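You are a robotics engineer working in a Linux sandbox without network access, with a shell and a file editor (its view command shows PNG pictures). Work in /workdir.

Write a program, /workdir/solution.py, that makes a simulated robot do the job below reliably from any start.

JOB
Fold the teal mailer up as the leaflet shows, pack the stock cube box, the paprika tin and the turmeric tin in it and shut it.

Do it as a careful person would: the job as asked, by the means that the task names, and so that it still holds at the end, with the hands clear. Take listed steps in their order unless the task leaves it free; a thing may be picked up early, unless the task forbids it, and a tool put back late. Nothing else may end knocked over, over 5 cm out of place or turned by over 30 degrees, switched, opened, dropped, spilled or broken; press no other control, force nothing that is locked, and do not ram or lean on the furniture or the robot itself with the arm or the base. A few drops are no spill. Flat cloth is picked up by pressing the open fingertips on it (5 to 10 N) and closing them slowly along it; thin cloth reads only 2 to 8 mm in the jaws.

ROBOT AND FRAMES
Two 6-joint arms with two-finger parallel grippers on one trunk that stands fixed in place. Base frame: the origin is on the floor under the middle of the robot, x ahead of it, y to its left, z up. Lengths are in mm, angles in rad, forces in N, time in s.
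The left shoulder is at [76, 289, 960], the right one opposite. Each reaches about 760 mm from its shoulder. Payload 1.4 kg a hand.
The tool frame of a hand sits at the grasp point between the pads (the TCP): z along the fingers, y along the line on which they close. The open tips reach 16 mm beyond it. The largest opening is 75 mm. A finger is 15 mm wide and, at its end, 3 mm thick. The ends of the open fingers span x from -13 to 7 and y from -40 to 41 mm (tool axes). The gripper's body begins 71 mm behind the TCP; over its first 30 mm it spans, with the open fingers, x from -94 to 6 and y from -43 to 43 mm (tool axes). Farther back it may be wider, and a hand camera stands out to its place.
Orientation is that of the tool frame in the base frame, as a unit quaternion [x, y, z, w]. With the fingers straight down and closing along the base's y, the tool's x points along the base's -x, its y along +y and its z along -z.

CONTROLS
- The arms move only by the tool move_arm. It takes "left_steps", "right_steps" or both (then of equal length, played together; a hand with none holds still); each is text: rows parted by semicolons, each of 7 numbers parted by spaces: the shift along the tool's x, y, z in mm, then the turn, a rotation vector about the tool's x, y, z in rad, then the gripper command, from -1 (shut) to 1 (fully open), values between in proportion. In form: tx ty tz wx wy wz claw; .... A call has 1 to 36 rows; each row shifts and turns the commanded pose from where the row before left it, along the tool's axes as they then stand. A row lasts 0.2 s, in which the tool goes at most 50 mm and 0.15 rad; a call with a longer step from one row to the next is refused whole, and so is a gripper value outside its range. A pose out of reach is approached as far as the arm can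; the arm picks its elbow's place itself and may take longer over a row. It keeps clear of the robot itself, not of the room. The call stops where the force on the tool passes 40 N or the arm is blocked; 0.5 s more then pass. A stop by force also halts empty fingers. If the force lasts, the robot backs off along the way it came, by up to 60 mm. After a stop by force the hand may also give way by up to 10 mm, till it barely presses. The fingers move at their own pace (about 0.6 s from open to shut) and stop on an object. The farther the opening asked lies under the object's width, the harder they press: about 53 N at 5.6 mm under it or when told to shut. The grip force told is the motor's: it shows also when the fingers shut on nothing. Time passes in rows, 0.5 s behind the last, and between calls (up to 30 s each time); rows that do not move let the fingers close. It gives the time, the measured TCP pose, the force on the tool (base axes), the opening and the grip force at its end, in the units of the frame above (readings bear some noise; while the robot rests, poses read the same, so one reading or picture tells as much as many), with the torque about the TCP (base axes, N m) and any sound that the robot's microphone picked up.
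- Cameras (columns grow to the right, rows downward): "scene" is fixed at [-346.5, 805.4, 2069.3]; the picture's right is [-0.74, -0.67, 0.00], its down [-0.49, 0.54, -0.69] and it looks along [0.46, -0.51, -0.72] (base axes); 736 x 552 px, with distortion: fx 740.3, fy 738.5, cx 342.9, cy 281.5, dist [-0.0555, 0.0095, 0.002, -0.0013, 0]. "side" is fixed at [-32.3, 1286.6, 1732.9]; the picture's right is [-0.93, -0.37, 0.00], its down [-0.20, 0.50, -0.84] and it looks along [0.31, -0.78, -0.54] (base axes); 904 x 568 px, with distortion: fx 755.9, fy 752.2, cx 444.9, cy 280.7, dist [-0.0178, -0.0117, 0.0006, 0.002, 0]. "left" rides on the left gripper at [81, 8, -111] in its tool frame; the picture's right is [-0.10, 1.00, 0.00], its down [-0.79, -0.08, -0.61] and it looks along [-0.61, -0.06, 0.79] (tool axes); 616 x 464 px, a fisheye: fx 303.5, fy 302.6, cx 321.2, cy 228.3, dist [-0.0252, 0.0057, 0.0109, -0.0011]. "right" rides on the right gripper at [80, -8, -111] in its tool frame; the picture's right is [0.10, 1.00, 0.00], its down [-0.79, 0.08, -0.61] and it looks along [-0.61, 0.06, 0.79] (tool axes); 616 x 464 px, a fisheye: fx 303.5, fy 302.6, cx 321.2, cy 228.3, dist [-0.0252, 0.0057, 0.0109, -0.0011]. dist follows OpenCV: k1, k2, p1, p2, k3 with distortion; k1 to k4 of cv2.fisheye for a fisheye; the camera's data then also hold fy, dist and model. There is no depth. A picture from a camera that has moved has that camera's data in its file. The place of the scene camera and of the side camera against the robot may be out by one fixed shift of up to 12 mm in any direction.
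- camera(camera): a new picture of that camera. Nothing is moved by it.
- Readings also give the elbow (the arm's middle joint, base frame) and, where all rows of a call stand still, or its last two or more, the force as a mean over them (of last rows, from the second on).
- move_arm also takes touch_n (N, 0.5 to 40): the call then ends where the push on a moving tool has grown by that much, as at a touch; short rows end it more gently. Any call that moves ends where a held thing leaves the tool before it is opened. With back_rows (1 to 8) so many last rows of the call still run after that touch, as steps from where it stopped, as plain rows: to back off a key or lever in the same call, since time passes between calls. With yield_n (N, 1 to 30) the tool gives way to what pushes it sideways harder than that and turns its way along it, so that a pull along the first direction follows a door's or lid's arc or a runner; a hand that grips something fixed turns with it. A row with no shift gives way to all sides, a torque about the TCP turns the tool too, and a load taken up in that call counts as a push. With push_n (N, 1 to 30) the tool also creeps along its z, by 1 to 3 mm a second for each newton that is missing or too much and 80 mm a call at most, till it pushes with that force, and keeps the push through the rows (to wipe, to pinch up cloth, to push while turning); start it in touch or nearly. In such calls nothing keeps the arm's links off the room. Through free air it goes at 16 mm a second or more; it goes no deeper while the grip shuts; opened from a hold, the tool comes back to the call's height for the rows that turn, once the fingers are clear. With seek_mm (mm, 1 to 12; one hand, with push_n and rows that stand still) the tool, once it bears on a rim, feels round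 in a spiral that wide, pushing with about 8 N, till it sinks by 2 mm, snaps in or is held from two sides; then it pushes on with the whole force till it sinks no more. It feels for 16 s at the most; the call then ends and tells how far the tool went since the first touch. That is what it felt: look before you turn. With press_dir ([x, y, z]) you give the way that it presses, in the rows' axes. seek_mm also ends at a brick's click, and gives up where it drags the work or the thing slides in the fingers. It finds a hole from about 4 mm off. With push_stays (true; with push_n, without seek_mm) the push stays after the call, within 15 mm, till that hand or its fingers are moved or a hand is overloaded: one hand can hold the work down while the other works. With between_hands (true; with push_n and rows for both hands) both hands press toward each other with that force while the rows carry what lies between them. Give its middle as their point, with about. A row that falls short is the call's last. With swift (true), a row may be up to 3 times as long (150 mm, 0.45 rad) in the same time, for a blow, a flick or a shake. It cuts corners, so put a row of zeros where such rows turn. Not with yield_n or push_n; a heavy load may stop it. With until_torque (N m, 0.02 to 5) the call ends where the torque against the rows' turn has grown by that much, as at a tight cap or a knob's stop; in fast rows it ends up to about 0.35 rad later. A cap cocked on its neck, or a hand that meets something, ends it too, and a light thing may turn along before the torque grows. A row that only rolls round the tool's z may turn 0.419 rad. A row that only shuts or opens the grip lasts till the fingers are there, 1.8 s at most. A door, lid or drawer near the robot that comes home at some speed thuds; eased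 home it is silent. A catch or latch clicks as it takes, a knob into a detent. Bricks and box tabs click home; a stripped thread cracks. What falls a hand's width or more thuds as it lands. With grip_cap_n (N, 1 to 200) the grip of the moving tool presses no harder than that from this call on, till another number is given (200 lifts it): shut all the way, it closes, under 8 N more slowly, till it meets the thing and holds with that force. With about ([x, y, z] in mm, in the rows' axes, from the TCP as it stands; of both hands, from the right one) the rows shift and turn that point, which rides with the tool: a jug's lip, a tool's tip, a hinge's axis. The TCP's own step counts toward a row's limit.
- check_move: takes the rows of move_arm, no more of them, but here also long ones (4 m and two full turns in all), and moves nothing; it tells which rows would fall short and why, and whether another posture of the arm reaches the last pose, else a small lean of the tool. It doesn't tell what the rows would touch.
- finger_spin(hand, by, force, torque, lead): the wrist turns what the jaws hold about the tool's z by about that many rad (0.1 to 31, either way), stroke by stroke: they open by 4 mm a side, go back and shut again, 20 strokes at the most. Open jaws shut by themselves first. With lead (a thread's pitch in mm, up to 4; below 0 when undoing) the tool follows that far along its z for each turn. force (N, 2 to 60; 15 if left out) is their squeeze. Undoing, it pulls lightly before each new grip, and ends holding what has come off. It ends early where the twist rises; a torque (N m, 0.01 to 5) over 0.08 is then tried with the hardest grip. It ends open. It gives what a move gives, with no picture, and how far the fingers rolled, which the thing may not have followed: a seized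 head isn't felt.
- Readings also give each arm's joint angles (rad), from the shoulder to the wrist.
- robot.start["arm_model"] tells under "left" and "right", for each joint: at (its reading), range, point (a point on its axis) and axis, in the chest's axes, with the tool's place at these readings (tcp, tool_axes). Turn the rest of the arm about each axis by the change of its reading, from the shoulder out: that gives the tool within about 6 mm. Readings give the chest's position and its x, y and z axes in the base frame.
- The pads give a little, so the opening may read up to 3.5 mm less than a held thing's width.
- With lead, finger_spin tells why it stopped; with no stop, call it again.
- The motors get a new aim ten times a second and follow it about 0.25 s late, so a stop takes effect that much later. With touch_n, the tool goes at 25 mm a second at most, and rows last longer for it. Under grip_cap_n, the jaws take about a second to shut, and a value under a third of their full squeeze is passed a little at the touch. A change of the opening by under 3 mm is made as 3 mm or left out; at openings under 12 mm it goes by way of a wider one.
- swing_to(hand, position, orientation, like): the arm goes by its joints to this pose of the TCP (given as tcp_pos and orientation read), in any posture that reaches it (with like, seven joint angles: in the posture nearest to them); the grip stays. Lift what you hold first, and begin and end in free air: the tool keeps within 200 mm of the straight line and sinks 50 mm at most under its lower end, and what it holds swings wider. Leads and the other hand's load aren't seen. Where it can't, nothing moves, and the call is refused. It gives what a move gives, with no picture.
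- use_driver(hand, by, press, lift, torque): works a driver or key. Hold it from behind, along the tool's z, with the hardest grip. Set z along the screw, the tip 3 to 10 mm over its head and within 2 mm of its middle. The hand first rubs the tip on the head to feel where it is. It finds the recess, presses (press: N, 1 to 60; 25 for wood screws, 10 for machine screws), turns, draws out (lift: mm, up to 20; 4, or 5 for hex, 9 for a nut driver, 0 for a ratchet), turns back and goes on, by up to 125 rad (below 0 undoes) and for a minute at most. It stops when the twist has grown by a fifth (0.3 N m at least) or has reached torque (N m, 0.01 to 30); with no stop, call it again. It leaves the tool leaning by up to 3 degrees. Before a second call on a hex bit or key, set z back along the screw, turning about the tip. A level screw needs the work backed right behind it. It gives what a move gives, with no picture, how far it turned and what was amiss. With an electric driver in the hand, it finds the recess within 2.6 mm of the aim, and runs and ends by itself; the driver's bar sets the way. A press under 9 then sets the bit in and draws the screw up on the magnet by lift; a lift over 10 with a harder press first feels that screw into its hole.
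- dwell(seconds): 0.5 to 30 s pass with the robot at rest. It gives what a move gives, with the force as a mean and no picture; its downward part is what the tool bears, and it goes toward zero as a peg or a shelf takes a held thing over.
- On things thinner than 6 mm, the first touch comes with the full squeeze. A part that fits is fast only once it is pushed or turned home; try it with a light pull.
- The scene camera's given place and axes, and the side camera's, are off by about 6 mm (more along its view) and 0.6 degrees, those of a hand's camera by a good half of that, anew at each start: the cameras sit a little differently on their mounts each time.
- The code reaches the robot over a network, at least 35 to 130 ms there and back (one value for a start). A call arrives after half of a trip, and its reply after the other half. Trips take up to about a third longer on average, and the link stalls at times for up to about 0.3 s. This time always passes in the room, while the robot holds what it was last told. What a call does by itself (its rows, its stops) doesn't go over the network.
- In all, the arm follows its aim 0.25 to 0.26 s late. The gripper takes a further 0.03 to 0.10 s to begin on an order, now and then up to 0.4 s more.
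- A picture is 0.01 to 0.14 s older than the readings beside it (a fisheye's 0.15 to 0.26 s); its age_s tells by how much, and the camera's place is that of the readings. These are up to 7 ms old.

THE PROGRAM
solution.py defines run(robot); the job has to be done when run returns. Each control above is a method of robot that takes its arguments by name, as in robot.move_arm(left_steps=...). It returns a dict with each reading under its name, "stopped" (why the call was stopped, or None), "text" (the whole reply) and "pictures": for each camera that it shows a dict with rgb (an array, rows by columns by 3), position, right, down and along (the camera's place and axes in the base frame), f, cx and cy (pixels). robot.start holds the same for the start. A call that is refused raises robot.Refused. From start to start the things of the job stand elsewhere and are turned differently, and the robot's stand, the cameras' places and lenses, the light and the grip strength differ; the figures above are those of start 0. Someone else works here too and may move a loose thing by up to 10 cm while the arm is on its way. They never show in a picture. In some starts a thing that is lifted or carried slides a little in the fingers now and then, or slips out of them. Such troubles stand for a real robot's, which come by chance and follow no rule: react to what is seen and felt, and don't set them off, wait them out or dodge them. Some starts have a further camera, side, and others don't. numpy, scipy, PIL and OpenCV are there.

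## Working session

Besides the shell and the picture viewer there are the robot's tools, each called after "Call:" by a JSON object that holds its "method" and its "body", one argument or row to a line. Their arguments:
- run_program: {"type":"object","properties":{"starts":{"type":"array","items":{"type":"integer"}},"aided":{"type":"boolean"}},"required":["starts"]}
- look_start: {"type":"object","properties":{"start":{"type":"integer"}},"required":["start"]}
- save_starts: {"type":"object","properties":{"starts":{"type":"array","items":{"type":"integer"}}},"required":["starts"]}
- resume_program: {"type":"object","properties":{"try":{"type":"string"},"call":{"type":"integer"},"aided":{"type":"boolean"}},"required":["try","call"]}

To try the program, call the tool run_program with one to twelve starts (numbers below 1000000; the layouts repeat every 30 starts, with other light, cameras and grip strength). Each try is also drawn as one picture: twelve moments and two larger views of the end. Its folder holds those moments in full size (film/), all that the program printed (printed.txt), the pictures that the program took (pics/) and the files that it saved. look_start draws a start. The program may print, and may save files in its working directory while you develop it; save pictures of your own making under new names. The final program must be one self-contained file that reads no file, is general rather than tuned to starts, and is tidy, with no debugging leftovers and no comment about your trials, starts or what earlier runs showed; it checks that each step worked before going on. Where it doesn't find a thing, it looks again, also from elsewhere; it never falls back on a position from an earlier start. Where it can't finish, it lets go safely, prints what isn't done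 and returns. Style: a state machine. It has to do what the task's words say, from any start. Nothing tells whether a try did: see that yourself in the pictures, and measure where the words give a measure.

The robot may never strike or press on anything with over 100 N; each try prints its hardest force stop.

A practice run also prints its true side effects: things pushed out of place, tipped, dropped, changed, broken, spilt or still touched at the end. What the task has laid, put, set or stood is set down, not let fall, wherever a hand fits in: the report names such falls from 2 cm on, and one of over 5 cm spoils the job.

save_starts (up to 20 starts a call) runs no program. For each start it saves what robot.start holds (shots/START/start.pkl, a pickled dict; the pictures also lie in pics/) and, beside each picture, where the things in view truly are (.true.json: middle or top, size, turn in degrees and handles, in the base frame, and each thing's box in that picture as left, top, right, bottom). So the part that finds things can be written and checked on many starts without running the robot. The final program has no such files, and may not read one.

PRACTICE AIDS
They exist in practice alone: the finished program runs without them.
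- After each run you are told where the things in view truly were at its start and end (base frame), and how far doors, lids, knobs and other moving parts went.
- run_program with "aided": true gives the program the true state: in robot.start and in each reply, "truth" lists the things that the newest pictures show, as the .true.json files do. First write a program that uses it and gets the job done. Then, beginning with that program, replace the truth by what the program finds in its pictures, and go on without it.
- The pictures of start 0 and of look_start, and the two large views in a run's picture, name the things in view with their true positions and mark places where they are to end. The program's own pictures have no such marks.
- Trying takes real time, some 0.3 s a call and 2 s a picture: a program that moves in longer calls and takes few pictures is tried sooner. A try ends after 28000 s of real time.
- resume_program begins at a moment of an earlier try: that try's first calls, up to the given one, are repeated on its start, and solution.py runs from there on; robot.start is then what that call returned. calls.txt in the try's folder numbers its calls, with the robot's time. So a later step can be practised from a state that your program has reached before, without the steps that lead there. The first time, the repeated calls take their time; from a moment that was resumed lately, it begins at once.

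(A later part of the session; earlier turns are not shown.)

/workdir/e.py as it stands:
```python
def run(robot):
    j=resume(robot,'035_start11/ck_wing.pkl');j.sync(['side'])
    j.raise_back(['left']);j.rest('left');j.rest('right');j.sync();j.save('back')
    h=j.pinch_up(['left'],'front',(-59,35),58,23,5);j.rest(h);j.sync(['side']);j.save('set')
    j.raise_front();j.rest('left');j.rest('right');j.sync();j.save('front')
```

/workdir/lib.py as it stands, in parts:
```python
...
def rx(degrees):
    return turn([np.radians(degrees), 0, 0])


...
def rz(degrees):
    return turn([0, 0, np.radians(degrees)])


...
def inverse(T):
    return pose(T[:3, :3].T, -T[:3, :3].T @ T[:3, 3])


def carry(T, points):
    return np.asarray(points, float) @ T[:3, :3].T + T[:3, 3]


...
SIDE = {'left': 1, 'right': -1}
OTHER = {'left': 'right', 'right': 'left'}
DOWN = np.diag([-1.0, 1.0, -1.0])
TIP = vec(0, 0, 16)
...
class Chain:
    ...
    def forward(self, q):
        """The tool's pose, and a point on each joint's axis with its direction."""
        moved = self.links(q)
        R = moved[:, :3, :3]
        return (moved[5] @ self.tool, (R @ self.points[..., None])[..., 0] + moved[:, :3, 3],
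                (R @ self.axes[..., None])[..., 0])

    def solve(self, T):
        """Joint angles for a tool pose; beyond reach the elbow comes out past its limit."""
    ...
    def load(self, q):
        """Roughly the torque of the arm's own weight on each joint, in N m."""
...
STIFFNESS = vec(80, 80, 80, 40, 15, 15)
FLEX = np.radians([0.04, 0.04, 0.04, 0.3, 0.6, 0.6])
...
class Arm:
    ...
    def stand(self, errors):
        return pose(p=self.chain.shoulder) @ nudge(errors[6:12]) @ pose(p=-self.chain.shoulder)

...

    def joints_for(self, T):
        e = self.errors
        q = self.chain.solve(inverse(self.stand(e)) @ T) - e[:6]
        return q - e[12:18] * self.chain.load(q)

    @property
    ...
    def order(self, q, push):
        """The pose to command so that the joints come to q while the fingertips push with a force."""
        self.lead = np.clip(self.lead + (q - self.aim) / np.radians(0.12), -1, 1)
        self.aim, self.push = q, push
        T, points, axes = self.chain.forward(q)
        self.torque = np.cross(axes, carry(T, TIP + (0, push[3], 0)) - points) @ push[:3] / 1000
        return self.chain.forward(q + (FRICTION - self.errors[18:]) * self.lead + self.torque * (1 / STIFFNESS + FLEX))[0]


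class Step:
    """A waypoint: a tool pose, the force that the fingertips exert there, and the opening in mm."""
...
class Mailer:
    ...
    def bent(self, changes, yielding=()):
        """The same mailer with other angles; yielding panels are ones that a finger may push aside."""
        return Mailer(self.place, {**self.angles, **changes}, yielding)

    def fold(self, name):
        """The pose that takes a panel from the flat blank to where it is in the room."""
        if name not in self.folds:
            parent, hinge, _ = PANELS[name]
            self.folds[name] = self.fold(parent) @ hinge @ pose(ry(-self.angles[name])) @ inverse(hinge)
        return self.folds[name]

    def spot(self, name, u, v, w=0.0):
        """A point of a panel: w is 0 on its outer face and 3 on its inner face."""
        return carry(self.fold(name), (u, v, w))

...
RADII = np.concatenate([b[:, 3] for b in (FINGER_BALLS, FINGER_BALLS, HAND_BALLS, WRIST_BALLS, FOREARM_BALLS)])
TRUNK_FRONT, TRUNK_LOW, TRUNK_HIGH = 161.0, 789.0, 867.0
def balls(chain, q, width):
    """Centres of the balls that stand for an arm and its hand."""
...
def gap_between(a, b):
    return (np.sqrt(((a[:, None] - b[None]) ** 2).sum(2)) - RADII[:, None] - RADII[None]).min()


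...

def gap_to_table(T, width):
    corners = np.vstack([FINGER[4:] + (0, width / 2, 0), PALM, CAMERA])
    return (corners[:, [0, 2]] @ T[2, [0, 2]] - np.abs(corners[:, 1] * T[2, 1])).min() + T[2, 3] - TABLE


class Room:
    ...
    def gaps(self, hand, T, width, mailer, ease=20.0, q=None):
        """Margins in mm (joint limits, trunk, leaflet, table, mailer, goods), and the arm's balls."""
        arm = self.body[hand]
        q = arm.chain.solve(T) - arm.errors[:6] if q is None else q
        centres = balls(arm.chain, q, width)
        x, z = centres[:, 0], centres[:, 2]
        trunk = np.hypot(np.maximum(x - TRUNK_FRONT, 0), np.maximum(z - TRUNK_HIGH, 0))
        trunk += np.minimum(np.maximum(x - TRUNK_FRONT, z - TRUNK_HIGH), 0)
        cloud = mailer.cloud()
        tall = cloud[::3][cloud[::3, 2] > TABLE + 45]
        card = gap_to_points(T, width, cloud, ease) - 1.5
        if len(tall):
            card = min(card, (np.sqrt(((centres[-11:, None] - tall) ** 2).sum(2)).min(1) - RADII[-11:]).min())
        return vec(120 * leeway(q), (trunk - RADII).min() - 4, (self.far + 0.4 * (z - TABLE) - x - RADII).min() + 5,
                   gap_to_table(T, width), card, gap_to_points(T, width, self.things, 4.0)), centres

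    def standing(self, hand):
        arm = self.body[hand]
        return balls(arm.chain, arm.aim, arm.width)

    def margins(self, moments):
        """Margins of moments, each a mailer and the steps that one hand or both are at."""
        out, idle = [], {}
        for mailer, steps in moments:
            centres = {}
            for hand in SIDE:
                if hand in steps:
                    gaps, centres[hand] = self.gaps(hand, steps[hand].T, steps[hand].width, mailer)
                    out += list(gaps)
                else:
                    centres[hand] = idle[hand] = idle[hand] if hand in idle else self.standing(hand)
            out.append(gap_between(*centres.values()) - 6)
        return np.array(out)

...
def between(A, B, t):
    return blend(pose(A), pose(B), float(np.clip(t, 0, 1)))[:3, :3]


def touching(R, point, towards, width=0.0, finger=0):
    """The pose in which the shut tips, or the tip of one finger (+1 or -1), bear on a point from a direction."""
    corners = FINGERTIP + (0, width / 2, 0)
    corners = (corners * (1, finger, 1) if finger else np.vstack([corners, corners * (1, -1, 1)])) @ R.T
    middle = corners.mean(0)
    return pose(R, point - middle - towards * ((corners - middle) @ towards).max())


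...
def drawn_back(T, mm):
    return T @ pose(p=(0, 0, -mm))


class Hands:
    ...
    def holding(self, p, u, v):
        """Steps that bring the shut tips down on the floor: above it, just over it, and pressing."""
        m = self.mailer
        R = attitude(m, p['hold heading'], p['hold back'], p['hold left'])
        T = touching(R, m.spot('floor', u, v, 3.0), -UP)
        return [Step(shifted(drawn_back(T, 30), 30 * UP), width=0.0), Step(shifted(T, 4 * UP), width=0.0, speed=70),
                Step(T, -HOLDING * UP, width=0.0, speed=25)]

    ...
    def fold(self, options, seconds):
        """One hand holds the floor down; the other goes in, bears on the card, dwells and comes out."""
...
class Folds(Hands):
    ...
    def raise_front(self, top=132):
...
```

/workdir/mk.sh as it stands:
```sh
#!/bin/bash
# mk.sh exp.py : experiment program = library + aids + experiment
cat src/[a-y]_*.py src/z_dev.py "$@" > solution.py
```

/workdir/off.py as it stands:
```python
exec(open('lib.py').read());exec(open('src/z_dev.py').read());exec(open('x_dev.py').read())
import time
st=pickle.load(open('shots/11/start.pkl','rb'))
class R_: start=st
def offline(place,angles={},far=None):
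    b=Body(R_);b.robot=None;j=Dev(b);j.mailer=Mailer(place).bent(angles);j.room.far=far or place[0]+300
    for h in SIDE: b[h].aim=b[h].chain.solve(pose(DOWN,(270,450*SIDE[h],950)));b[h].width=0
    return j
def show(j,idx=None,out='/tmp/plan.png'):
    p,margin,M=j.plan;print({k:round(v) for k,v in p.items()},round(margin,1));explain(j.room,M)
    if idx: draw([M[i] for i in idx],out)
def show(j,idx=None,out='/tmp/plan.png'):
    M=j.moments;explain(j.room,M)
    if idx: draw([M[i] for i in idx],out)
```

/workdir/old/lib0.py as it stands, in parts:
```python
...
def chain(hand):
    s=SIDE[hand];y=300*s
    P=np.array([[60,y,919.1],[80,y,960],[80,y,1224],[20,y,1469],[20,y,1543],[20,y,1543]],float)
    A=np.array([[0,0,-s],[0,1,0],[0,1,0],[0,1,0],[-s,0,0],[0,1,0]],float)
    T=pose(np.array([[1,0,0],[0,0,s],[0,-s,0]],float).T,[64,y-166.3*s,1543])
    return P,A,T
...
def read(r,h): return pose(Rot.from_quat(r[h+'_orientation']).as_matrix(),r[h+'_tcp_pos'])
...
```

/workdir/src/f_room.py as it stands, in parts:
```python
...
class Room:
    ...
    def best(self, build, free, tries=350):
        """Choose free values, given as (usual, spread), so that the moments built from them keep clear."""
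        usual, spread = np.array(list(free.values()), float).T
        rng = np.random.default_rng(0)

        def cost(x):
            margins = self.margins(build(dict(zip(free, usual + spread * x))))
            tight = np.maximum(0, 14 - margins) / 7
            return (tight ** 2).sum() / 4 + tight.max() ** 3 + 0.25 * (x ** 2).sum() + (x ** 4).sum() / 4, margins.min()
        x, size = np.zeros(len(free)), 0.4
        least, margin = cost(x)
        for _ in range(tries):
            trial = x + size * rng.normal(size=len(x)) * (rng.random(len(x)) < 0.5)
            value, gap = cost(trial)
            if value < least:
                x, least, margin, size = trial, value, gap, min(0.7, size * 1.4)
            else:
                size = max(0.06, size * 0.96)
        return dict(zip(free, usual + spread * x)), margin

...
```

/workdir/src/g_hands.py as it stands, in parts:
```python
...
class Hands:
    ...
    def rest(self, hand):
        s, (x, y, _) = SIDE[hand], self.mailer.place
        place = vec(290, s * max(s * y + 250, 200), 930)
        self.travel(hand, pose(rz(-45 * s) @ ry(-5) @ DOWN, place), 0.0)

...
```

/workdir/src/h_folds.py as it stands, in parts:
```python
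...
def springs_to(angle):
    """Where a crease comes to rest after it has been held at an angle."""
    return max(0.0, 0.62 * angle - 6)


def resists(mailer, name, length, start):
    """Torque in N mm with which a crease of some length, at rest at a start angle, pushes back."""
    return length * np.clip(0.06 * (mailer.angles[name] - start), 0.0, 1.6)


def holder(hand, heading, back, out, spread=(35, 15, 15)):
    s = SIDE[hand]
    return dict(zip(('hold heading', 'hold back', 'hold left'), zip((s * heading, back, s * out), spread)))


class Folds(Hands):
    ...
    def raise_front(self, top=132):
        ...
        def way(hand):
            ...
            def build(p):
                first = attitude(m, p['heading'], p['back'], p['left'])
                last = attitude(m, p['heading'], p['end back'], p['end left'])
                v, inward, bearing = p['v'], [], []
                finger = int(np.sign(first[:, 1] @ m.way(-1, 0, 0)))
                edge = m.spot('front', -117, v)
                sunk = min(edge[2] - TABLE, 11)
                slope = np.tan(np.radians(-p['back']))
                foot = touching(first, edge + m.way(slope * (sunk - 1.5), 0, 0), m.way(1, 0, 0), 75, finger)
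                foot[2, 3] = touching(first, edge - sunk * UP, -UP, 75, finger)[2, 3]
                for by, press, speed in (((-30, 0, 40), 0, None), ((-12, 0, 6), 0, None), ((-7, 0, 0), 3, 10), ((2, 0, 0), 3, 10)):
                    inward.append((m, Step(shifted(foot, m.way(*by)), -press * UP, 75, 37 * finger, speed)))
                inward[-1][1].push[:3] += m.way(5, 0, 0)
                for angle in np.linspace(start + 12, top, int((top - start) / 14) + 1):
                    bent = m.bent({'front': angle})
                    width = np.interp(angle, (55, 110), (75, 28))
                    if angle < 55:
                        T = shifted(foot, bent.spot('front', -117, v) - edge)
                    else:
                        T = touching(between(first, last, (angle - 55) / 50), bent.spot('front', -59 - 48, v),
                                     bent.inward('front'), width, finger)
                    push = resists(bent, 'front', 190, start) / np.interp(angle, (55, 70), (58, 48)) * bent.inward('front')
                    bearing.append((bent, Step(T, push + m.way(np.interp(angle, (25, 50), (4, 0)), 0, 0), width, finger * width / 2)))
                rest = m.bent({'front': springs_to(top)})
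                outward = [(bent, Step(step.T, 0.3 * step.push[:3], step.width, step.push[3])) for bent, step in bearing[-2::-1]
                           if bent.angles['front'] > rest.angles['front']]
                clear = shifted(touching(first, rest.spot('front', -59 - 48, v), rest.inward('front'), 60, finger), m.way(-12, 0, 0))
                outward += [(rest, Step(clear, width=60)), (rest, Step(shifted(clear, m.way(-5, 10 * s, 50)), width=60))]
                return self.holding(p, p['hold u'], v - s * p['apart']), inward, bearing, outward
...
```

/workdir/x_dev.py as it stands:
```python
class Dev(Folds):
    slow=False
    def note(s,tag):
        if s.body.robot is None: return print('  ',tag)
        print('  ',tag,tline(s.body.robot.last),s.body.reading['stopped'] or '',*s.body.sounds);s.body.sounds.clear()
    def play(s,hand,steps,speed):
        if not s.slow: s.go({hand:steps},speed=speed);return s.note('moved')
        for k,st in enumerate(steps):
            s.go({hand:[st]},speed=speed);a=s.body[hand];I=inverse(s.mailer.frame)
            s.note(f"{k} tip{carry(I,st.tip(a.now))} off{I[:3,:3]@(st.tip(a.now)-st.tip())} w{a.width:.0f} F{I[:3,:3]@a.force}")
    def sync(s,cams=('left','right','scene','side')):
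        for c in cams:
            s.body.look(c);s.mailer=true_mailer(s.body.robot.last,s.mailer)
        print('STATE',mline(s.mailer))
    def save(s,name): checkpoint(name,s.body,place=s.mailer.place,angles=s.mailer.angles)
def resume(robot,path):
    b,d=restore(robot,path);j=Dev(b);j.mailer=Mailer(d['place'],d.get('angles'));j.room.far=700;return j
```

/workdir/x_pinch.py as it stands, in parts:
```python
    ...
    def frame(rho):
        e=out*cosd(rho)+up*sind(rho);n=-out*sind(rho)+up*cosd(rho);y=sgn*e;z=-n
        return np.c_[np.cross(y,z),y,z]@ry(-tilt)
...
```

```bash
cd /workdir; python3 - <<'E'
import re
p='src/f_room.py';s=open(p).read()
s=s.replace('''    def standing(self, hand):''','''    def ordered(self, hand, step):
        """The arm's balls at the pose that is commanded for a step, which is what the robot's own guard goes by."""
        arm = self.body[hand]
        q = arm.joints_for(step.T, False)
        return balls(arm.chain, q + arm.torques(q, step.push) * (1 / STIFFNESS + FLEX), step.width)

    def standing(self, hand):''')
s=s.replace('''            centres = {}
            for hand in SIDE:
                if hand in steps:
                    gaps, centres[hand] = self.gaps(hand, steps[hand].T, steps[hand].width, mailer)
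                    out += list(gaps)
                else:
                    centres[hand] = idle[hand] = idle[hand] if hand in idle else self.standing(hand)
            out.append(gap_between(*centres.values()) - 6)''','''            centres, orders = {}, {}
            for hand in SIDE:
                if hand in steps:
                    step = steps[hand]
                    gaps, centres[hand] = self.gaps(hand, step.T, step.width, mailer)
                    if id(step) not in known:
                        known[id(step)] = self.ordered(hand, step)
                    orders[hand] = known[id(step)]
                    gaps[1] = min(gaps[1], gap_to_trunk(orders[hand]))
                    out += list(gaps)
                else:
                    if hand not in known:
                        known[hand] = self.standing(hand)
                    centres[hand] = orders[hand] = known[hand]
            out.append(min(gap_between(*centres.values()), gap_between(*orders.values())) - 8)''')
s=s.replace("out, idle = [], {}","out, known = [], {}")
s=s.replace('''        trunk = np.hypot(np.maximum(x - TRUNK_FRONT, 0), np.maximum(z - TRUNK_HIGH, 0))
        trunk += np.minimum(np.maximum(x - TRUNK_FRONT, z - TRUNK_HIGH), 0)
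''','')
s=s.replace("(trunk - RADII).min() - 4,","gap_to_trunk(centres),")
s=s.replace('''def gap_to_table(''','''def gap_to_trunk(centres):
    x, z = centres[:, 0] - TRUNK_FRONT, centres[:, 2] - TRUNK_HIGH
    return (np.hypot(np.maximum(x, 0), np.maximum(z, 0)) + np.minimum(np.maximum(x, z), 0) - RADII).min() - 4


def gap_to_table(''')
open(p,'w').write(s)
p='src/c_arm.py';s=open(p).read()
s=s.replace('''    def joints_for(self, T):
        e = self.errors
        q = self.chain.solve(inverse(self.stand(e)) @ T) - e[:6]
        return q - e[12:18] * self.chain.load(q)
''','''    def joints_for(self, T, sag=True):
        e = self.errors
        q = self.chain.solve(inverse(self.stand(e)) @ T) - e[:6]
        return q - e[12:18] * self.chain.load(q) if sag else q

    def torques(self, q, push):
        T, points, axes = self.chain.forward(q)
        return np.cross(axes, carry(T, TIP + (0, push[3], 0)) - points) @ push[:3] / 1000
''')
s=s.replace('''        T, points, axes = self.chain.forward(q)
        self.torque = np.cross(axes, carry(T, TIP + (0, push[3], 0)) - points) @ push[:3] / 1000
''','''        self.torque = self.torques(q, push)
''')
open(p,'w').write(s)
E
cat src/[a-y]_*.py > lib.py
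cat > /tmp/t.py <<'E'
exec(open('off.py').read())
d=pickle.load(open('runs/036_start11/ck_set.pkl','rb'))
j=offline(d['place'],{'back':76,'front':5,'left wing':26})
for h in SIDE: j.body[h].errors=d['arms'][h]['errors'];print(h,np.degrees(j.body[h].errors[:6]),j.body[h].errors[6:9],np.degrees(j.body[h].errors[12:18]*j.body[h].chain.load(j.body[h].aim)))
t=time.time();j.raise_front();print(time.time()-t);show(j)
import cProfile;cProfile.run('j.raise_front()','/tmp/prof');import pstats;pstats.Stats('/tmp/prof').sort_stats('tottime').print_stats(12)
E
python3 /tmp/t.py | cut -c1-170
```

```text
left [-0.5  0.3  0.7 -0.3 -1.8 -5.6] [ 0.6 -0.2  1.3] [-0.   0.2  0.3 -0.  -0.  -0. ]
right [-0.1 -0.7  0.9  0.4 -0.9  1.4] [-0.6  0.2 -2.1] [ 0.   0.4 -0.5 -0.  -0.   0. ]
   plan left 4.9 heading=-87 back=-29 left=-2 end back=-37 end left=23 v=49 hold u=13 apart=25 hold heading=82 hold back=3 hold left=-44
17.580116271972656
   0 l:trunk=5
   7 l:card=8 arms=7
   12 r:card=6
   13 r:card=6
   14 r:card=6
   plan left 4.9 heading=-87 back=-29 left=-2 end back=-37 end left=23 v=49 hold u=13 apart=25 hold heading=82 hold back=3 hold left=-44
Sat Dec 26 21:03:03 2026    /tmp/prof

         15264869 function calls (15133507 primitive calls) in 21.714 seconds

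   Ordered by: internal time
   List reduced from 164 to 12 due to restriction <12>

   ncalls  tottime  percall  cumtime  percall filename:lineno(function)
   534422    3.272    0.000    3.272    0.000 {method 'reduce' of 'numpy.ufunc' objects}
   517558    2.222    0.000    2.222    0.000 {Rodrigues}
    56160    1.933    0.000    4.440    0.000 <string>:660(gap_to_points)
    58968    1.384    0.000    4.379    0.000 <string>:103(links)
    43524    1.127    0.000    1.438    0.000 <string>:119(solve)
    28080    1.062    0.000   13.938    0.000 <string>:690(gaps)
   286468    0.884    0.000    0.927    0.000 <string>:56(carry)
   717138    0.680    0.000    1.820    0.000 <string>:39(pose)
    43524    0.640    0.000    4.703    0.000 <string>:647(balls)
284522/153160    0.555    0.000    2.220    0.000 <string>:595(fold)
    28080    0.552    0.000    1.136    0.000 <string>:656(gap_between)
```

```bash
cd /workdir; cat > e.py <<'E'
def run(robot):
    j=resume(robot,'036_start11/ck_set.pkl');j.sync(['side','scene']);j.mailer=j.mailer.bent({'front':5})
    j.raise_front();j.rest('left');j.rest('right');j.sync();j.save('front')
E
./mk.sh x_dev.py e.py
```

```text
(no output)
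```

Call:
{"method": "resume_program", "body": {
  "try": "036_start11",
  "call": 87,
  "aided": true
}}

```text
start 11: the program ran to its end; ended at 194 s after 25 calls; force stops 0; side effects: none; picture: runs/037_start11/film.png
truly, at the start (base frame, mm): teal mailer middle [364.0, 84.0, 741.0], turned -96.0 degrees; stock cube box middle [683.0, -249.0, 762.0], turned -71.0 degrees; teal mailer inside top [368.0, 84.0, 743.0], turned -96.0 degrees; paprika tin middle [603.0, -277.0, 762.0], turned -71.0 degrees; turmeric tin middle [523.0, -305.0, 762.0], turned -71.0 degrees; teal mailer front wall middle [277.0, 93.0, 741.0], turned to 0.0 degrees (shut 90.0, open 0.0); teal mailer right front ear middle [265.0, -27.0, 741.0], turned to -0.0 degrees (shut 90.0, open 0.0); teal mailer right outer wall middle [351.0, -43.0, 741.0], turned to -0.0 degrees (shut 90.0, open 0.0); teal mailer right wall top middle [347.0, -75.0, 741.0], turned to 0.0 degrees (shut 90.0, open 0.0); teal mailer right inner wall middle [344.0, -107.0, 741.0], turned to 0.0 degrees (shut 90.0, open 0.0); teal mailer left front ear middle [290.0, 214.0, 741.0], turned to -0.0 degrees (shut 90.0, open 0.0); teal mailer back wall middle [452.0, 75.0, 741.0], turned to -0.0 degrees (shut 90.0, open 0.0); teal mailer right back ear middle [437.0, -45.0, 741.0], turned to 0.0 degrees (shut 90.0, open 0.0); teal mailer left outer wall middle [377.0, 211.0, 741.0], turned to -0.0 degrees (shut 90.0, open 0.0); teal mailer left wall top middle [381.0, 243.0, 741.0], turned to 0.0 degrees (shut 90.0, open 0.0); teal mailer left back ear middle [463.0, 195.0, 741.0], turned to 0.0 degrees (shut 90.0, open 0.0)
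truly, at the end (base frame, mm): teal mailer middle [378.0, 101.0, 741.0], turned -102.0 degrees; stock cube box middle [683.0, -249.0, 762.0], turned -71.0 degrees; teal mailer inside top [382.0, 100.0, 743.0], turned -102.0 degrees; paprika tin middle [603.0, -277.0, 762.0], turned -71.0 degrees; turmeric tin middle [523.0, -305.0, 762.0], turned -71.0 degrees; teal mailer left front ear middle [320.0, 237.0, 748.0], turned to 0.2 degrees (shut 90.0, open 0.0); teal mailer right inner wall middle [338.0, -87.0, 742.0], turned to -0.0 degrees (shut 90.0, open 0.0); teal mailer left inner wall middle [419.0, 288.0, 742.0], turned to -0.0 degrees (shut 90.0, open 0.0); teal mailer left wall top middle [412.0, 257.0, 742.0], turned to -0.0 degrees (shut 90.0, open 0.0); teal mailer right wall top middle [345.0, -56.0, 742.0], turned to -0.1 degrees (shut 90.0, open 0.0); teal mailer right lid wing middle [445.0, -25.0, 853.0], turned to 0.1 degrees (shut 90.0, open 0.0); teal mailer left outer wall middle [405.0, 225.0, 742.0], turned to 0.3 degrees (shut 90.0, open 0.0); teal mailer left lid wing middle [482.0, 187.0, 856.0], turned to 25.6 degrees (shut 90.0, open 0.0); teal mailer right outer wall middle [352.0, -24.0, 742.0], turned to 0.3 degrees (shut 90.0, open 0.0); teal mailer right back ear middle [419.0, -32.0, 768.0], turned to -0.6 degrees (shut 90.0, open 0.0); teal mailer right front ear middle [269.0, 0.0, 748.0], turned to 0.0 degrees (shut 90.0, open 0.0)
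truly, parts that move: teal mailer front wall turns from 90 (shut) to 0 (open) degrees: 0 at the start, 0 to 31.9 on the way, 14 at the end; teal mailer right front ear turns from 90 (shut) to 0 (open) degrees: -0 at the start, -0 to 0.1 on the way, 0 at the end; teal mailer right outer wall turns from 90 (shut) to 0 (open) degrees: -0 at the start, -0 to 0.7 on the way, 0.3 at the end; teal mailer right wall top turns from 90 (shut) to 0 (open) degrees: 0 at the start, -0.1 to 0 on the way, -0.1 at the end; teal mailer right inner wall turns from 90 (shut) to 0 (open) degrees: 0 at the start, 0 to 0 on the way, -0 at the end; teal mailer left front ear turns from 90 (shut) to 0 (open) degrees: -0 at the start, -0 to 0.2 on the way, 0.2 at the end; teal mailer back wall turns from 90 (shut) to 0 (open) degrees: -0 at the start, -0.1 to 134.4 on the way, 73.6 at the end; teal mailer right back ear turns from 90 (shut) to 0 (open) degrees: 0 at the start, -0.6 to 0 on the way, -0.6 at the end
STATE (373.4,93.8,-10.4) F=7 B=76 eRB=-1 wL=26
   plan left 6.6 heading=-90 back=-29 left=1 end back=-35 end left=27 v=52 hold u=13 apart=38 hold heading=82 hold back=3 hold left=-42 M(373,94,741,-10,t0) wL=25.7 
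   moved M(374,94,741,-11,t0) F=5.0 B=75.2 
   1.0 lag -2 [ 5.  0. -2.] push [ 4.7 -0.   2.3] slid [1. 1.] M(375,95,741,-11,t0) F=18.4 B=75.2 
   2.0 lag -1 [ 5. -2. -3.] push [6.1 0.  3.7] slid [2. 3.] M(376,97,741,-11,t0) F=31.9 B=74.1 
   3.0 lag -14 [ -9.   7. -10.] push [ 5.5 -0.2  2.8] slid [4. 4.] M(378,100,741,-12,t0) F=14.0 B=73.6 
   4.0 lag -13 [-11.  -0.  -7.] push [2.6 0.7 1.4] slid [4. 4.] M(378,100,741,-12,t0) F=14.0 B=73.6 wL=25.6 
   5.0 lag -13 [-10.   1.  -8.] push [ 3.5  0.5 -0.7] slid [4. 5.] M(378,100,741,-12,t0) F=14.0 B=73.6 wL=25.6 
   6.0 lag -4 [-3. -2. -3.] push [ 2.4  0.5 -1.9] slid [4. 5.] M(378,100,741,-12,t0) F=14.0 B=73.6 wL=25.6 
   7.0 lag 1 [ 1. -2.  1.] push [ 2.1  0.2 -2.3] slid [4. 5.] M(378,100,741,-12,t0) F=14.0 B=73.6 wL=25.6 
   8.0 lag 3 [ 3. -2.  2.] push [ 2.4 -0.2 -2.5] slid [4. 5.] M(378,100,741,-12,t0) F=14.0 B=73.6 wL=25.6 
   9.0 lag -1 [-1. -0.  0.] push [ 2.8 -0.4 -2.8] slid [4. 5.] M(378,100,741,-12,t0) F=14.0 B=73.6 wL=25.6 
   10.0 lag 0 [ 2. -1.  3.] push [ 2.4 -0.4 -3.5] slid [4. 5.] M(378,100,741,-12,t0) F=14.0 B=73.6 wL=25.6 
   held M(378,100,741,-12,t0) F=14.0 B=73.6 wL=25.6 
STATE (378.3,100.7,-12.2) F=76 B=76 eRB=-1 wL=26
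CHECKPOINT front call 112
```

```bash
cd /workdir; sed -i 's/sunk = min(edge\[2\] - TABLE, 11)/sunk = min(edge[2] - TABLE, 16)/' src/h_folds.py
cat >> src/h_folds.py <<'E'

    def turn_ear(self, side, end, top=138):
        m, name, s = self.mailer, f'{side} {end} ear', SIDE[side]
        e, start = 1 if end == 'back' else -1, m.angles[name]

        def build(p):
            def lying(lean, skew):
                return m.frame[:3, :3] @ rz(-s * e * skew) @ rx(-s * lean) @ rz(s * p['roll']) @ DOWN
            first, last = lying(p['lean'], p['skew']), lying(p['end lean'], p['end skew'])

            def placed(angle, off=0.0):
                bent = m.bent({name: angle}, (name,))
                point = bent.spot(name, e * (59 + p['height']), s * (95 + 42), -off)
                T = touching(between(first, last, angle / top), point, bent.inward(name))
                return bent, Step(T, (off == 0) * resists(bent, name, 55, start - 10) / 42 * bent.inward(name), 0.0)
            bearing = [placed(angle) for angle in np.linspace(start, top, int((top - start) / 20) + 2)]
            near = placed(start, 12)[1]
            inward = [(m, Step(drawn_back(near.T, 60), width=0.0)), (m, near)]
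            outward = [placed(angle, 3) for angle in np.linspace(top - 10, springs_to(top), 3)] + [placed(springs_to(top), 15)]
            outward.append((outward[-1][0], Step(drawn_back(outward[-1][1].T, 60), width=0.0)))
            return self.holding(p, p['hold u'], -s * p['apart']), inward, bearing, outward
        self.fold([(side, build, {'lean': (45, 12), 'skew': (15, 15), 'roll': (0, 25), 'end lean': (35, 15), 'end skew': (-10, 20),
                                  'height': (24, 3), 'hold u': (-5, 10), 'apart': (35, 15),
                                  **holder(OTHER[side], -70, -20, 25)})], 6)
E
cat src/[a-y]_*.py > lib.py
cat > /tmp/t.py <<'E'
exec(open('off.py').read())
for pl in ((378,100,-12),(420,60,10)):
  j=offline(pl,{'back':76,'front':78,'left wing':26})
  for side in SIDE:
    for end in ('front','back'):
        t=time.time();j.turn_ear(side,end);print(time.time()-t);show(j,[1,5,9] if (side,end)==('left','back') else None)
E
python3 /tmp/t.py | cut -c1-170
cat > e.py <<'E'
def run(robot):
    j=resume(robot,'037_start11/ck_front.pkl');j.mailer=j.mailer.bent({'front':14,'back':74})
    j.raise_front();j.rest('left');j.rest('right');j.sync();j.save('front')
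E
./mk.sh x_dev.py e.py
```

```text
   plan left 6.6 lean=55 skew=28 roll=-20 end lean=45 end skew=13 height=27 hold u=2 apart=29 hold heading=88 hold back=-12 hold left=-20
7.37606954574585
   1 l:card=7
   plan left 9.0 lean=40 skew=-2 roll=20 end lean=55 end skew=-34 height=22 hold u=-7 apart=35 hold heading=66 hold back=-4 hold left=-24
7.223126649856567
   plan right 9.3 lean=42 skew=22 roll=30 end lean=40 end skew=4 height=25 hold u=-0 apart=36 hold heading=-70 hold back=-10 hold left=27
7.277399063110352
   plan right 8.4 lean=47 skew=6 roll=18 end lean=56 end skew=-26 height=22 hold u=-11 apart=33 hold heading=-45 hold back=-12 hold left=15
7.4259114265441895
   plan left 10.2 lean=46 skew=25 roll=25 end lean=45 end skew=8 height=24 hold u=-2 apart=35 hold heading=59 hold back=-10 hold left=-24
7.535715579986572
   plan left 8.9 lean=51 skew=7 roll=10 end lean=61 end skew=-32 height=25 hold u=-1 apart=33 hold heading=41 hold back=-18 hold left=-21
7.366678714752197
   plan right 9.8 lean=53 skew=28 roll=14 end lean=35 end skew=9 height=25 hold u=1 apart=38 hold heading=-87 hold back=-11 hold left=23
7.49517560005188
   plan right 10.0 lean=47 skew=-4 roll=19 end lean=52 end skew=-31 height=25 hold u=2 apart=35 hold heading=-81 hold back=-11 hold left=23
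7.541157245635986
```

Call:
{"method": "resume_program", "body": {
  "try": "037_start11",
  "call": 112,
  "aided": true
}}

```text
start 11: the program ran to its end; ended at 253 s after 23 calls; force stops 0; side effects: none; picture: runs/038_start11/film.png
truly, at the start (base frame, mm): teal mailer middle [364.0, 84.0, 741.0], turned -96.0 degrees; stock cube box middle [683.0, -249.0, 762.0], turned -71.0 degrees; teal mailer inside top [368.0, 84.0, 743.0], turned -96.0 degrees; paprika tin middle [603.0, -277.0, 762.0], turned -71.0 degrees; turmeric tin middle [523.0, -305.0, 762.0], turned -71.0 degrees; teal mailer front wall middle [277.0, 93.0, 741.0], turned to 0.0 degrees (shut 90.0, open 0.0); teal mailer right front ear middle [265.0, -27.0, 741.0], turned to -0.0 degrees (shut 90.0, open 0.0); teal mailer right outer wall middle [351.0, -43.0, 741.0], turned to -0.0 degrees (shut 90.0, open 0.0); teal mailer right wall top middle [347.0, -75.0, 741.0], turned to 0.0 degrees (shut 90.0, open 0.0); teal mailer right inner wall middle [344.0, -107.0, 741.0], turned to 0.0 degrees (shut 90.0, open 0.0); teal mailer left front ear middle [290.0, 214.0, 741.0], turned to -0.0 degrees (shut 90.0, open 0.0); teal mailer back wall middle [452.0, 75.0, 741.0], turned to -0.0 degrees (shut 90.0, open 0.0); teal mailer right back ear middle [437.0, -45.0, 741.0], turned to 0.0 degrees (shut 90.0, open 0.0); teal mailer left outer wall middle [377.0, 211.0, 741.0], turned to -0.0 degrees (shut 90.0, open 0.0); teal mailer left wall top middle [381.0, 243.0, 741.0], turned to 0.0 degrees (shut 90.0, open 0.0); teal mailer left back ear middle [463.0, 195.0, 741.0], turned to 0.0 degrees (shut 90.0, open 0.0)
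truly, at the end (base frame, mm): teal mailer middle [393.0, 110.0, 741.0], turned -108.0 degrees; stock cube box middle [683.0, -249.0, 762.0], turned -71.0 degrees; teal mailer inside top [397.0, 109.0, 743.0], turned -108.0 degrees; paprika tin middle [603.0, -277.0, 762.0], turned -71.0 degrees; turmeric tin middle [523.0, -305.0, 762.0], turned -71.0 degrees; teal mailer left front ear middle [368.0, 245.0, 768.0], turned to 0.1 degrees (shut 90.0, open 0.0); teal mailer right inner wall middle [333.0, -72.0, 742.0], turned to -0.0 degrees (shut 90.0, open 0.0); teal mailer right lid wing middle [448.0, -22.0, 853.0], turned to 0.1 degrees (shut 90.0, open 0.0); teal mailer right wall top middle [343.0, -42.0, 742.0], turned to -0.1 degrees (shut 90.0, open 0.0); teal mailer left inner wall middle [452.0, 292.0, 742.0], turned to -0.0 degrees (shut 90.0, open 0.0); teal mailer left wall top middle [443.0, 262.0, 742.0], turned to -0.0 degrees (shut 90.0, open 0.0); teal mailer left outer wall middle [432.0, 231.0, 742.0], turned to 0.1 degrees (shut 90.0, open 0.0); teal mailer right front ear middle [293.0, 15.0, 768.0], turned to 0.0 degrees (shut 90.0, open 0.0); teal mailer right back ear middle [419.0, -26.0, 768.0], turned to -0.6 degrees (shut 90.0, open 0.0); teal mailer front wall middle [330.0, 131.0, 769.0], turned to 76.9 degrees (shut 90.0, open 0.0); teal mailer right outer wall middle [353.0, -11.0, 742.0], turned to 0.0 degrees (shut 90.0, open 0.0)
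truly, parts that move: teal mailer front wall turns from 90 (shut) to 0 (open) degrees: 0 at the start, 0 to 130.9 on the way, 76.9 at the end; teal mailer right front ear turns from 90 (shut) to 0 (open) degrees: -0 at the start, -0 to -0 on the way, 0 at the end; teal mailer right outer wall turns from 90 (shut) to 0 (open) degrees: -0 at the start, -0 to 0.3 on the way, 0 at the end; teal mailer right wall top turns from 90 (shut) to 0 (open) degrees: 0 at the start, -0.1 to 0 on the way, -0.1 at the end; teal mailer right inner wall turns from 90 (shut) to 0 (open) degrees: 0 at the start, 0 to 0 on the way, -0 at the end; teal mailer left front ear turns from 90 (shut) to 0 (open) degrees: -0 at the start, -0 to 0.2 on the way, 0.1 at the end; teal mailer back wall turns from 90 (shut) to 0 (open) degrees: -0 at the start, -0 to 75.5 on the way, 72.4 at the end; teal mailer right back ear turns from 90 (shut) to 0 (open) degrees: 0 at the start, -0.6 to 0 on the way, -0.6 at the end
   plan left 5.2 heading=-89 back=-35 left=-1 end back=-36 end left=15 v=21 hold u=17 apart=38 hold heading=80 hold back=-1 hold left=-41 M(378,101,741,-12,t0) wL=25.6 
   moved M(379,101,741,-12,t0) F=14.1 B=73.4 
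   1.0 lag -2 [ 4. -2. -3.] push [ 4.9 -0.   2.1] slid [2. 1.] M(381,102,741,-13,t0) F=27.7 B=73.1 
   2.0 lag -0 [ 3. -3. -2.] push [ 5.2 -0.3  3.3] slid [3. 2.] M(383,103,742,-14,t0) F=40.9 B=73.2 
   3.0 lag 4 [ 6. -3.  0.] push [ 4.7 -0.6  2.3] slid [3. 2.] M(383,104,742,-14,t0) F=50.6 B=73.1 
   4.0 lag 4 [ 9.  1. -1.] push [ 6.7 -0.9  2.1] slid [6. 6.] M(388,108,741,-16,t0) F=58.6 B=72.6 
   5.0 lag 5 [ 6.  0. -2.] push [ 7.8 -0.7 -0.4] slid [7. 7.] M(391,109,741,-18,t0) F=71.8 B=72.5 
   5.9 lag 7 [ 7. -4. -0.] push [ 8.1 -0.6 -2.2] slid [9. 7.] M(392,110,741,-18,t0) F=82.3 B=72.4 
   6.6 lag 8 [ 9. -4.  5.] push [ 8.1 -1.  -3.5] slid [9. 7.] M(392,110,741,-18,t0) F=90.0 B=72.4 
   7.2 lag 4 [ 5. -3.  4.] push [ 8.4 -1.4 -3.9] slid [8. 7.] M(392,110,741,-18,t0) F=101.8 B=72.4 
   8.2 lag 1 [ 3. -1.  4.] push [ 7.8 -1.5 -5. ] slid [8. 7.] M(393,110,741,-18,t0) F=118.3 B=72.4 
   9.0 lag 1 [ 3. -0.  3.] push [ 7.2 -1.5 -5.2] slid [8. 7.] M(393,110,741,-18,t0) F=130.6 B=72.4 
   held M(393,110,741,-18,t0) F=130.9 B=72.4 
STATE (392.5,110.6,-18.2) F=77 B=74 eRB=-1 wL=26
CHECKPOINT front call 135
```

```bash
cd /workdir; python3 - <<'E'
p='src/h_folds.py';s=open(p).read()
s=s.replace("""{'lean': (45, 12), 'skew': (15, 15), 'roll': (0, 25), 'end lean': (35, 15), 'end skew': (-10, 20),
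                                  'height': (24, 3), 'hold u': (-5, 10), 'apart': (35, 15),
                                  **holder(OTHER[side], -70, -20, 25)})], 6)""","""{'lean': (48, 12), 'skew': (15 - 11 * e, 15), 'roll': (20, 25), 'end lean': (48 + 7 * e, 15),
                                  'end skew': (-12 - 19 * e, 20), 'height': (24, 3), 'hold u': (0, 10), 'apart': (35, 15),
                                  **holder(OTHER[side], -70, -11, 22)})], 6)""")
open(p,'w').write(s)
p='src/f_room.py';s=open(p).read()
s=s.replace('''        for _ in range(tries):
            trial''','''        for done in range(tries):
            if margin > 10 - 8 * done / tries and done > tries / 10:
                break
            trial''')
open(p,'w').write(s)
E
cat > e.py <<'E'
def run(robot):
    j=resume(robot,'038_start11/ck_front.pkl');j.mailer=j.mailer.bent({'back':72})
    for side in ('left','right'):
        for end in ('front','back'):
            j.turn_ear(side,end);j.rest('left');j.rest('right');j.sync([side,'side']);j.save(side+end)
E
./mk.sh x_dev.py e.py
```

```text
(no output)
```

Call:
{"method": "resume_program", "body": {
  "try": "038_start11",
  "call": 135,
  "aided": true
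}}

```text
start 11: the program ran to its end; ended at 403 s after 76 calls; force stops 0; side effects: none; picture: runs/039_start11/film.png
truly, at the start (base frame, mm): teal mailer middle [364.0, 84.0, 741.0], turned -96.0 degrees; stock cube box middle [683.0, -249.0, 762.0], turned -71.0 degrees; teal mailer inside top [368.0, 84.0, 743.0], turned -96.0 degrees; paprika tin middle [603.0, -277.0, 762.0], turned -71.0 degrees; turmeric tin middle [523.0, -305.0, 762.0], turned -71.0 degrees; teal mailer front wall middle [277.0, 93.0, 741.0], turned to 0.0 degrees (shut 90.0, open 0.0); teal mailer right front ear middle [265.0, -27.0, 741.0], turned to -0.0 degrees (shut 90.0, open 0.0); teal mailer right outer wall middle [351.0, -43.0, 741.0], turned to -0.0 degrees (shut 90.0, open 0.0); teal mailer right wall top middle [347.0, -75.0, 741.0], turned to 0.0 degrees (shut 90.0, open 0.0); teal mailer right inner wall middle [344.0, -107.0, 741.0], turned to 0.0 degrees (shut 90.0, open 0.0); teal mailer left front ear middle [290.0, 214.0, 741.0], turned to -0.0 degrees (shut 90.0, open 0.0); teal mailer back wall middle [452.0, 75.0, 741.0], turned to -0.0 degrees (shut 90.0, open 0.0); teal mailer right back ear middle [437.0, -45.0, 741.0], turned to 0.0 degrees (shut 90.0, open 0.0); teal mailer left outer wall middle [377.0, 211.0, 741.0], turned to -0.0 degrees (shut 90.0, open 0.0); teal mailer left wall top middle [381.0, 243.0, 741.0], turned to 0.0 degrees (shut 90.0, open 0.0); teal mailer left back ear middle [463.0, 195.0, 741.0], turned to 0.0 degrees (shut 90.0, open 0.0)
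truly, at the end (base frame, mm): teal mailer middle [393.0, 110.0, 741.0], turned -108.0 degrees; stock cube box middle [683.0, -249.0, 762.0], turned -71.0 degrees; teal mailer inside top [397.0, 109.0, 743.0], turned -108.0 degrees; paprika tin middle [603.0, -277.0, 762.0], turned -71.0 degrees; turmeric tin middle [523.0, -305.0, 762.0], turned -71.0 degrees; teal mailer left front ear middle [382.0, 219.0, 776.0], turned to 79.8 degrees (shut 90.0, open 0.0); teal mailer right inner wall middle [333.0, -72.0, 742.0], turned to -0.0 degrees (shut 90.0, open 0.0); teal mailer right wall top middle [343.0, -42.0, 742.0], turned to -0.1 degrees (shut 90.0, open 0.0); teal mailer left inner wall middle [453.0, 292.0, 742.0], turned to -0.0 degrees (shut 90.0, open 0.0); teal mailer right lid wing middle [465.0, -28.0, 846.0], turned to 0.1 degrees (shut 90.0, open 0.0); teal mailer left wall top middle [443.0, 262.0, 742.0], turned to -0.0 degrees (shut 90.0, open 0.0); teal mailer left outer wall middle [433.0, 231.0, 742.0], turned to 0.1 degrees (shut 90.0, open 0.0); teal mailer right outer wall middle [353.0, -11.0, 742.0], turned to 0.0 degrees (shut 90.0, open 0.0); teal mailer right back ear middle [408.0, 1.0, 778.0], turned to 81.3 degrees (shut 90.0, open 0.0); teal mailer right front ear middle [319.0, 29.0, 776.0], turned to 78.3 degrees (shut 90.0, open 0.0); teal mailer front wall middle [328.0, 132.0, 768.0], turned to 69.4 degrees (shut 90.0, open 0.0)
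truly, parts that move: teal mailer front wall turns from 90 (shut) to 0 (open) degrees: 0 at the start, 0 to 130.9 on the way, 69.4 at the end; teal mailer right front ear turns from 90 (shut) to 0 (open) degrees: -0 at the start, -0 to 134.1 on the way, 78.3 at the end; teal mailer right outer wall turns from 90 (shut) to 0 (open) degrees: -0 at the start, -0 to 0.3 on the way, 0 at the end; teal mailer right wall top turns from 90 (shut) to 0 (open) degrees: 0 at the start, -0.1 to 0 on the way, -0.1 at the end; teal mailer right inner wall turns from 90 (shut) to 0 (open) degrees: 0 at the start, 0 to 0 on the way, -0 at the end; teal mailer left front ear turns from 90 (shut) to 0 (open) degrees: -0 at the start, -0 to 136.7 on the way, 79.8 at the end; teal mailer back wall turns from 90 (shut) to 0 (open) degrees: -0 at the start, -0 to 81.9 on the way, 63.3 at the end; teal mailer right back ear turns from 90 (shut) to 0 (open) degrees: 0 at the start, -0.6 to 139.1 on the way, 81.3 at the end
(393,110,741,-18,t0) F=72.2 B=65.3 eLF=79.9 eRF=28.5 eLB=82.3 
   3.0 lag -3 [-2. -1. -3.] push [1.2 1.3 0.4] slid [0. 0.] M(393,110,741,-18,t0) F=72.3 B=65.3 eLF=79.9 eRF=44.6 eLB=82.3 
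   4.0 lag 2 [1. 1. 0.] push [ 0.6  1.4 -0. ] slid [-0.  1.] M(393,110,741,-18,t0) F=74.4 B=65.3 eLF=79.9 eRF=58.5 eLB=82.3 
   5.0 lag 2 [2. 1. 2.] push [ 0.2  1.8 -0.1] slid [1. 0.] M(393,110,741,-18,t0) F=75.1 B=65.4 eLF=79.9 eRF=76.0 eLB=82.3 
   6.0 lag -1 [ 2. -1.  0.] push [-0.2  2.1 -0.1] slid [1. 0.] M(393,110,741,-18,t0) F=74.9 B=65.4 eLF=79.9 eRF=99.3 eLB=82.3 
   7.0 lag -1 [ 1. -1.  0.] push [-0.5  1.9 -0.3] slid [0. 0.] M(393,110,741,-18,t0) F=72.1 B=65.4 eLF=79.9 eRF=116.8 eLB=82.3 
   8.0 lag -2 [ 3. -0.  2.] push [-0.9  1.4 -0.4] slid [0. 0.] M(393,110,741,-18,t0) F=69.4 B=65.4 eLF=79.9 eRF=133.8 eLB=82.3 
   held M(393,110,741,-18,t0) F=69.4 B=65.4 eLF=79.8 eRF=134.1 eLB=82.3 
STATE (392.7,110.6,-18.3) F=69 B=72 eLF=80 eRF=78 eLB=80 wL=26
CHECKPOINT rightfront call 192
   plan right 10.0 lean=48 skew=5 roll=19 end lean=55 end skew=-26 height=23 hold u=5 apart=35 hold heading=-70 hold back=-11 hold left=22 M(393,110,741,-18,t0) F=69.4 eLF=79.8 eRF=78.3 
   moved M(393,110,741,-18,t0) F=69.4 B=65.4 eLF=79.8 eLB=82.3 
   1.0 lag -4 [5. 2. 1.] push [-0.7 -0.   0.2] slid [1. 0.] M(393,110,741,-18,t0) F=69.4 B=65.6 eLF=79.8 eLB=82.3 eRB=5.9 
   2.0 lag -2 [ 2.  0. -0.] push [-1.2  1.   0.8] slid [ 0. -0.] M(393,110,741,-18,t0) F=69.4 B=71.8 eLF=79.8 eRF=78.3 eLB=82.3 eRB=16.3 
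   3.0 lag 1 [-1. -0. -1.] push [-0.7  1.3  0.6] slid [ 1. -0.] M(393,110,741,-18,t0) F=69.4 B=75.1 eLF=79.8 eRF=78.3 eLB=82.3 eRB=30.4 
   4.0 lag 1 [-4. -2. -2.] push [-0.5  1.6  0.3] slid [ 0. -0.] M(393,110,741,-18,t0) F=69.4 B=81.9 eLF=79.8 eRF=78.3 eLB=82.3 eRB=46.3 
   5.0 lag 0 [ 1.  1. -0.] push [-0.5  1.7 -0. ] slid [ 0. -0.] M(393,110,741,-18,t0) F=69.4 B=81.9 eLF=79.8 eRF=78.3 eLB=82.3 eRB=72.1 
   6.0 lag 2 [2. 2. 2.] push [ 0.2  1.8 -0.3] slid [ 1. -1.] M(393,110,741,-18,t0) F=69.4 B=76.1 eLF=79.8 eRF=78.3 eLB=82.3 eRB=93.9 
   7.0 lag 0 [-1.  0. -1.] push [ 1.1  1.9 -0.2] slid [ 2. -1.] M(393,110,741,-18,t0) F=69.4 B=70.0 eLF=79.8 eRF=78.3 eLB=82.3 eRB=118.8 
   8.0 lag 0 [-3.  2.  2.] push [ 1.5  1.5 -0.5] slid [ 1. -1.] M(393,110,741,-18,t0) F=69.4 B=63.3 eLF=79.8 eRF=78.3 eLB=82.3 eRB=138.2 
   held M(393,110,741,-18,t0) F=69.4 B=63.3 eLF=79.8 eRF=78.3 eLB=82.2 eRB=139.1 
STATE (392.8,110.6,-18.2) F=69 B=72 eLF=80 eRF=78 eLB=80 eRB=81 wL=26
CHECKPOINT rightback call 211
```

```bash
cd /workdir; grep -v lag runs/039_start11/printed.txt | cut -c1-200 | head -12; ls runs/039_start11/pics | tail -4; python3 - <<'E'
from PIL import Image
import glob
f=sorted(glob.glob('runs/039_start11/pics/*.png'))
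a=Image.open(f[-1]);b=Image.open(f[-2]);print(f[-2:],a.size,b.size)
im=Image.new('RGB',(1300,570));im.paste(b,(0,0));im.paste(a.crop((200,150,542,435)).resize((684,570)),(616,0));im.save('/tmp/v.png')
E
```

```text
   plan left 9.8 lean=47 skew=26 roll=27 end lean=43 end skew=15 height=24 hold u=1 apart=35 hold heading=64 hold back=-9 hold left=-23 M(393,110,741,-18,t0) F=76.9 
   moved M(393,110,741,-18,t0) F=76.9 B=72.4 
   held M(393,110,741,-18,t0) F=71.2 B=72.4 eLF=136.7 
STATE (392.7,110.6,-18.3) F=71 B=72 eLF=80 eRB=-1 wL=26
CHECKPOINT leftfront call 154
   plan left 5.2 lean=42 skew=-15 roll=14 end lean=59 end skew=-28 height=25 hold u=-5 apart=46 hold heading=77 hold back=4 hold left=-18 M(393,110,741,-18,t0) F=71.2 eLF=79.9 
   moved M(393,110,741,-18,t0) F=71.2 B=72.4 wL=25.4 
   held M(393,110,741,-18,t0) F=71.2 B=65.3 eLF=79.9 eLB=140.6 wL=25.4 
STATE (392.7,110.6,-18.3) F=71 B=72 eLF=80 eLB=80 wL=26
CHECKPOINT leftback call 173
   plan right 6.9 lean=44 skew=12 roll=36 end lean=44 end skew=4 height=27 hold u=7 apart=29 hold heading=-66 hold back=-18 hold left=12 M(393,110,741,-18,t0) F=71.2 eLF=79.9 
   moved M(393,110,741,-18,t0) F=71.2 B=65.3 eLF=79.9 eLB=82.3 
258_right.json
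258_right.png
259_side.json
259_side.png
['runs/039_start11/pics/258_right.png', 'runs/039_start11/pics/259_side.png'] (904, 568) (616, 464)
```

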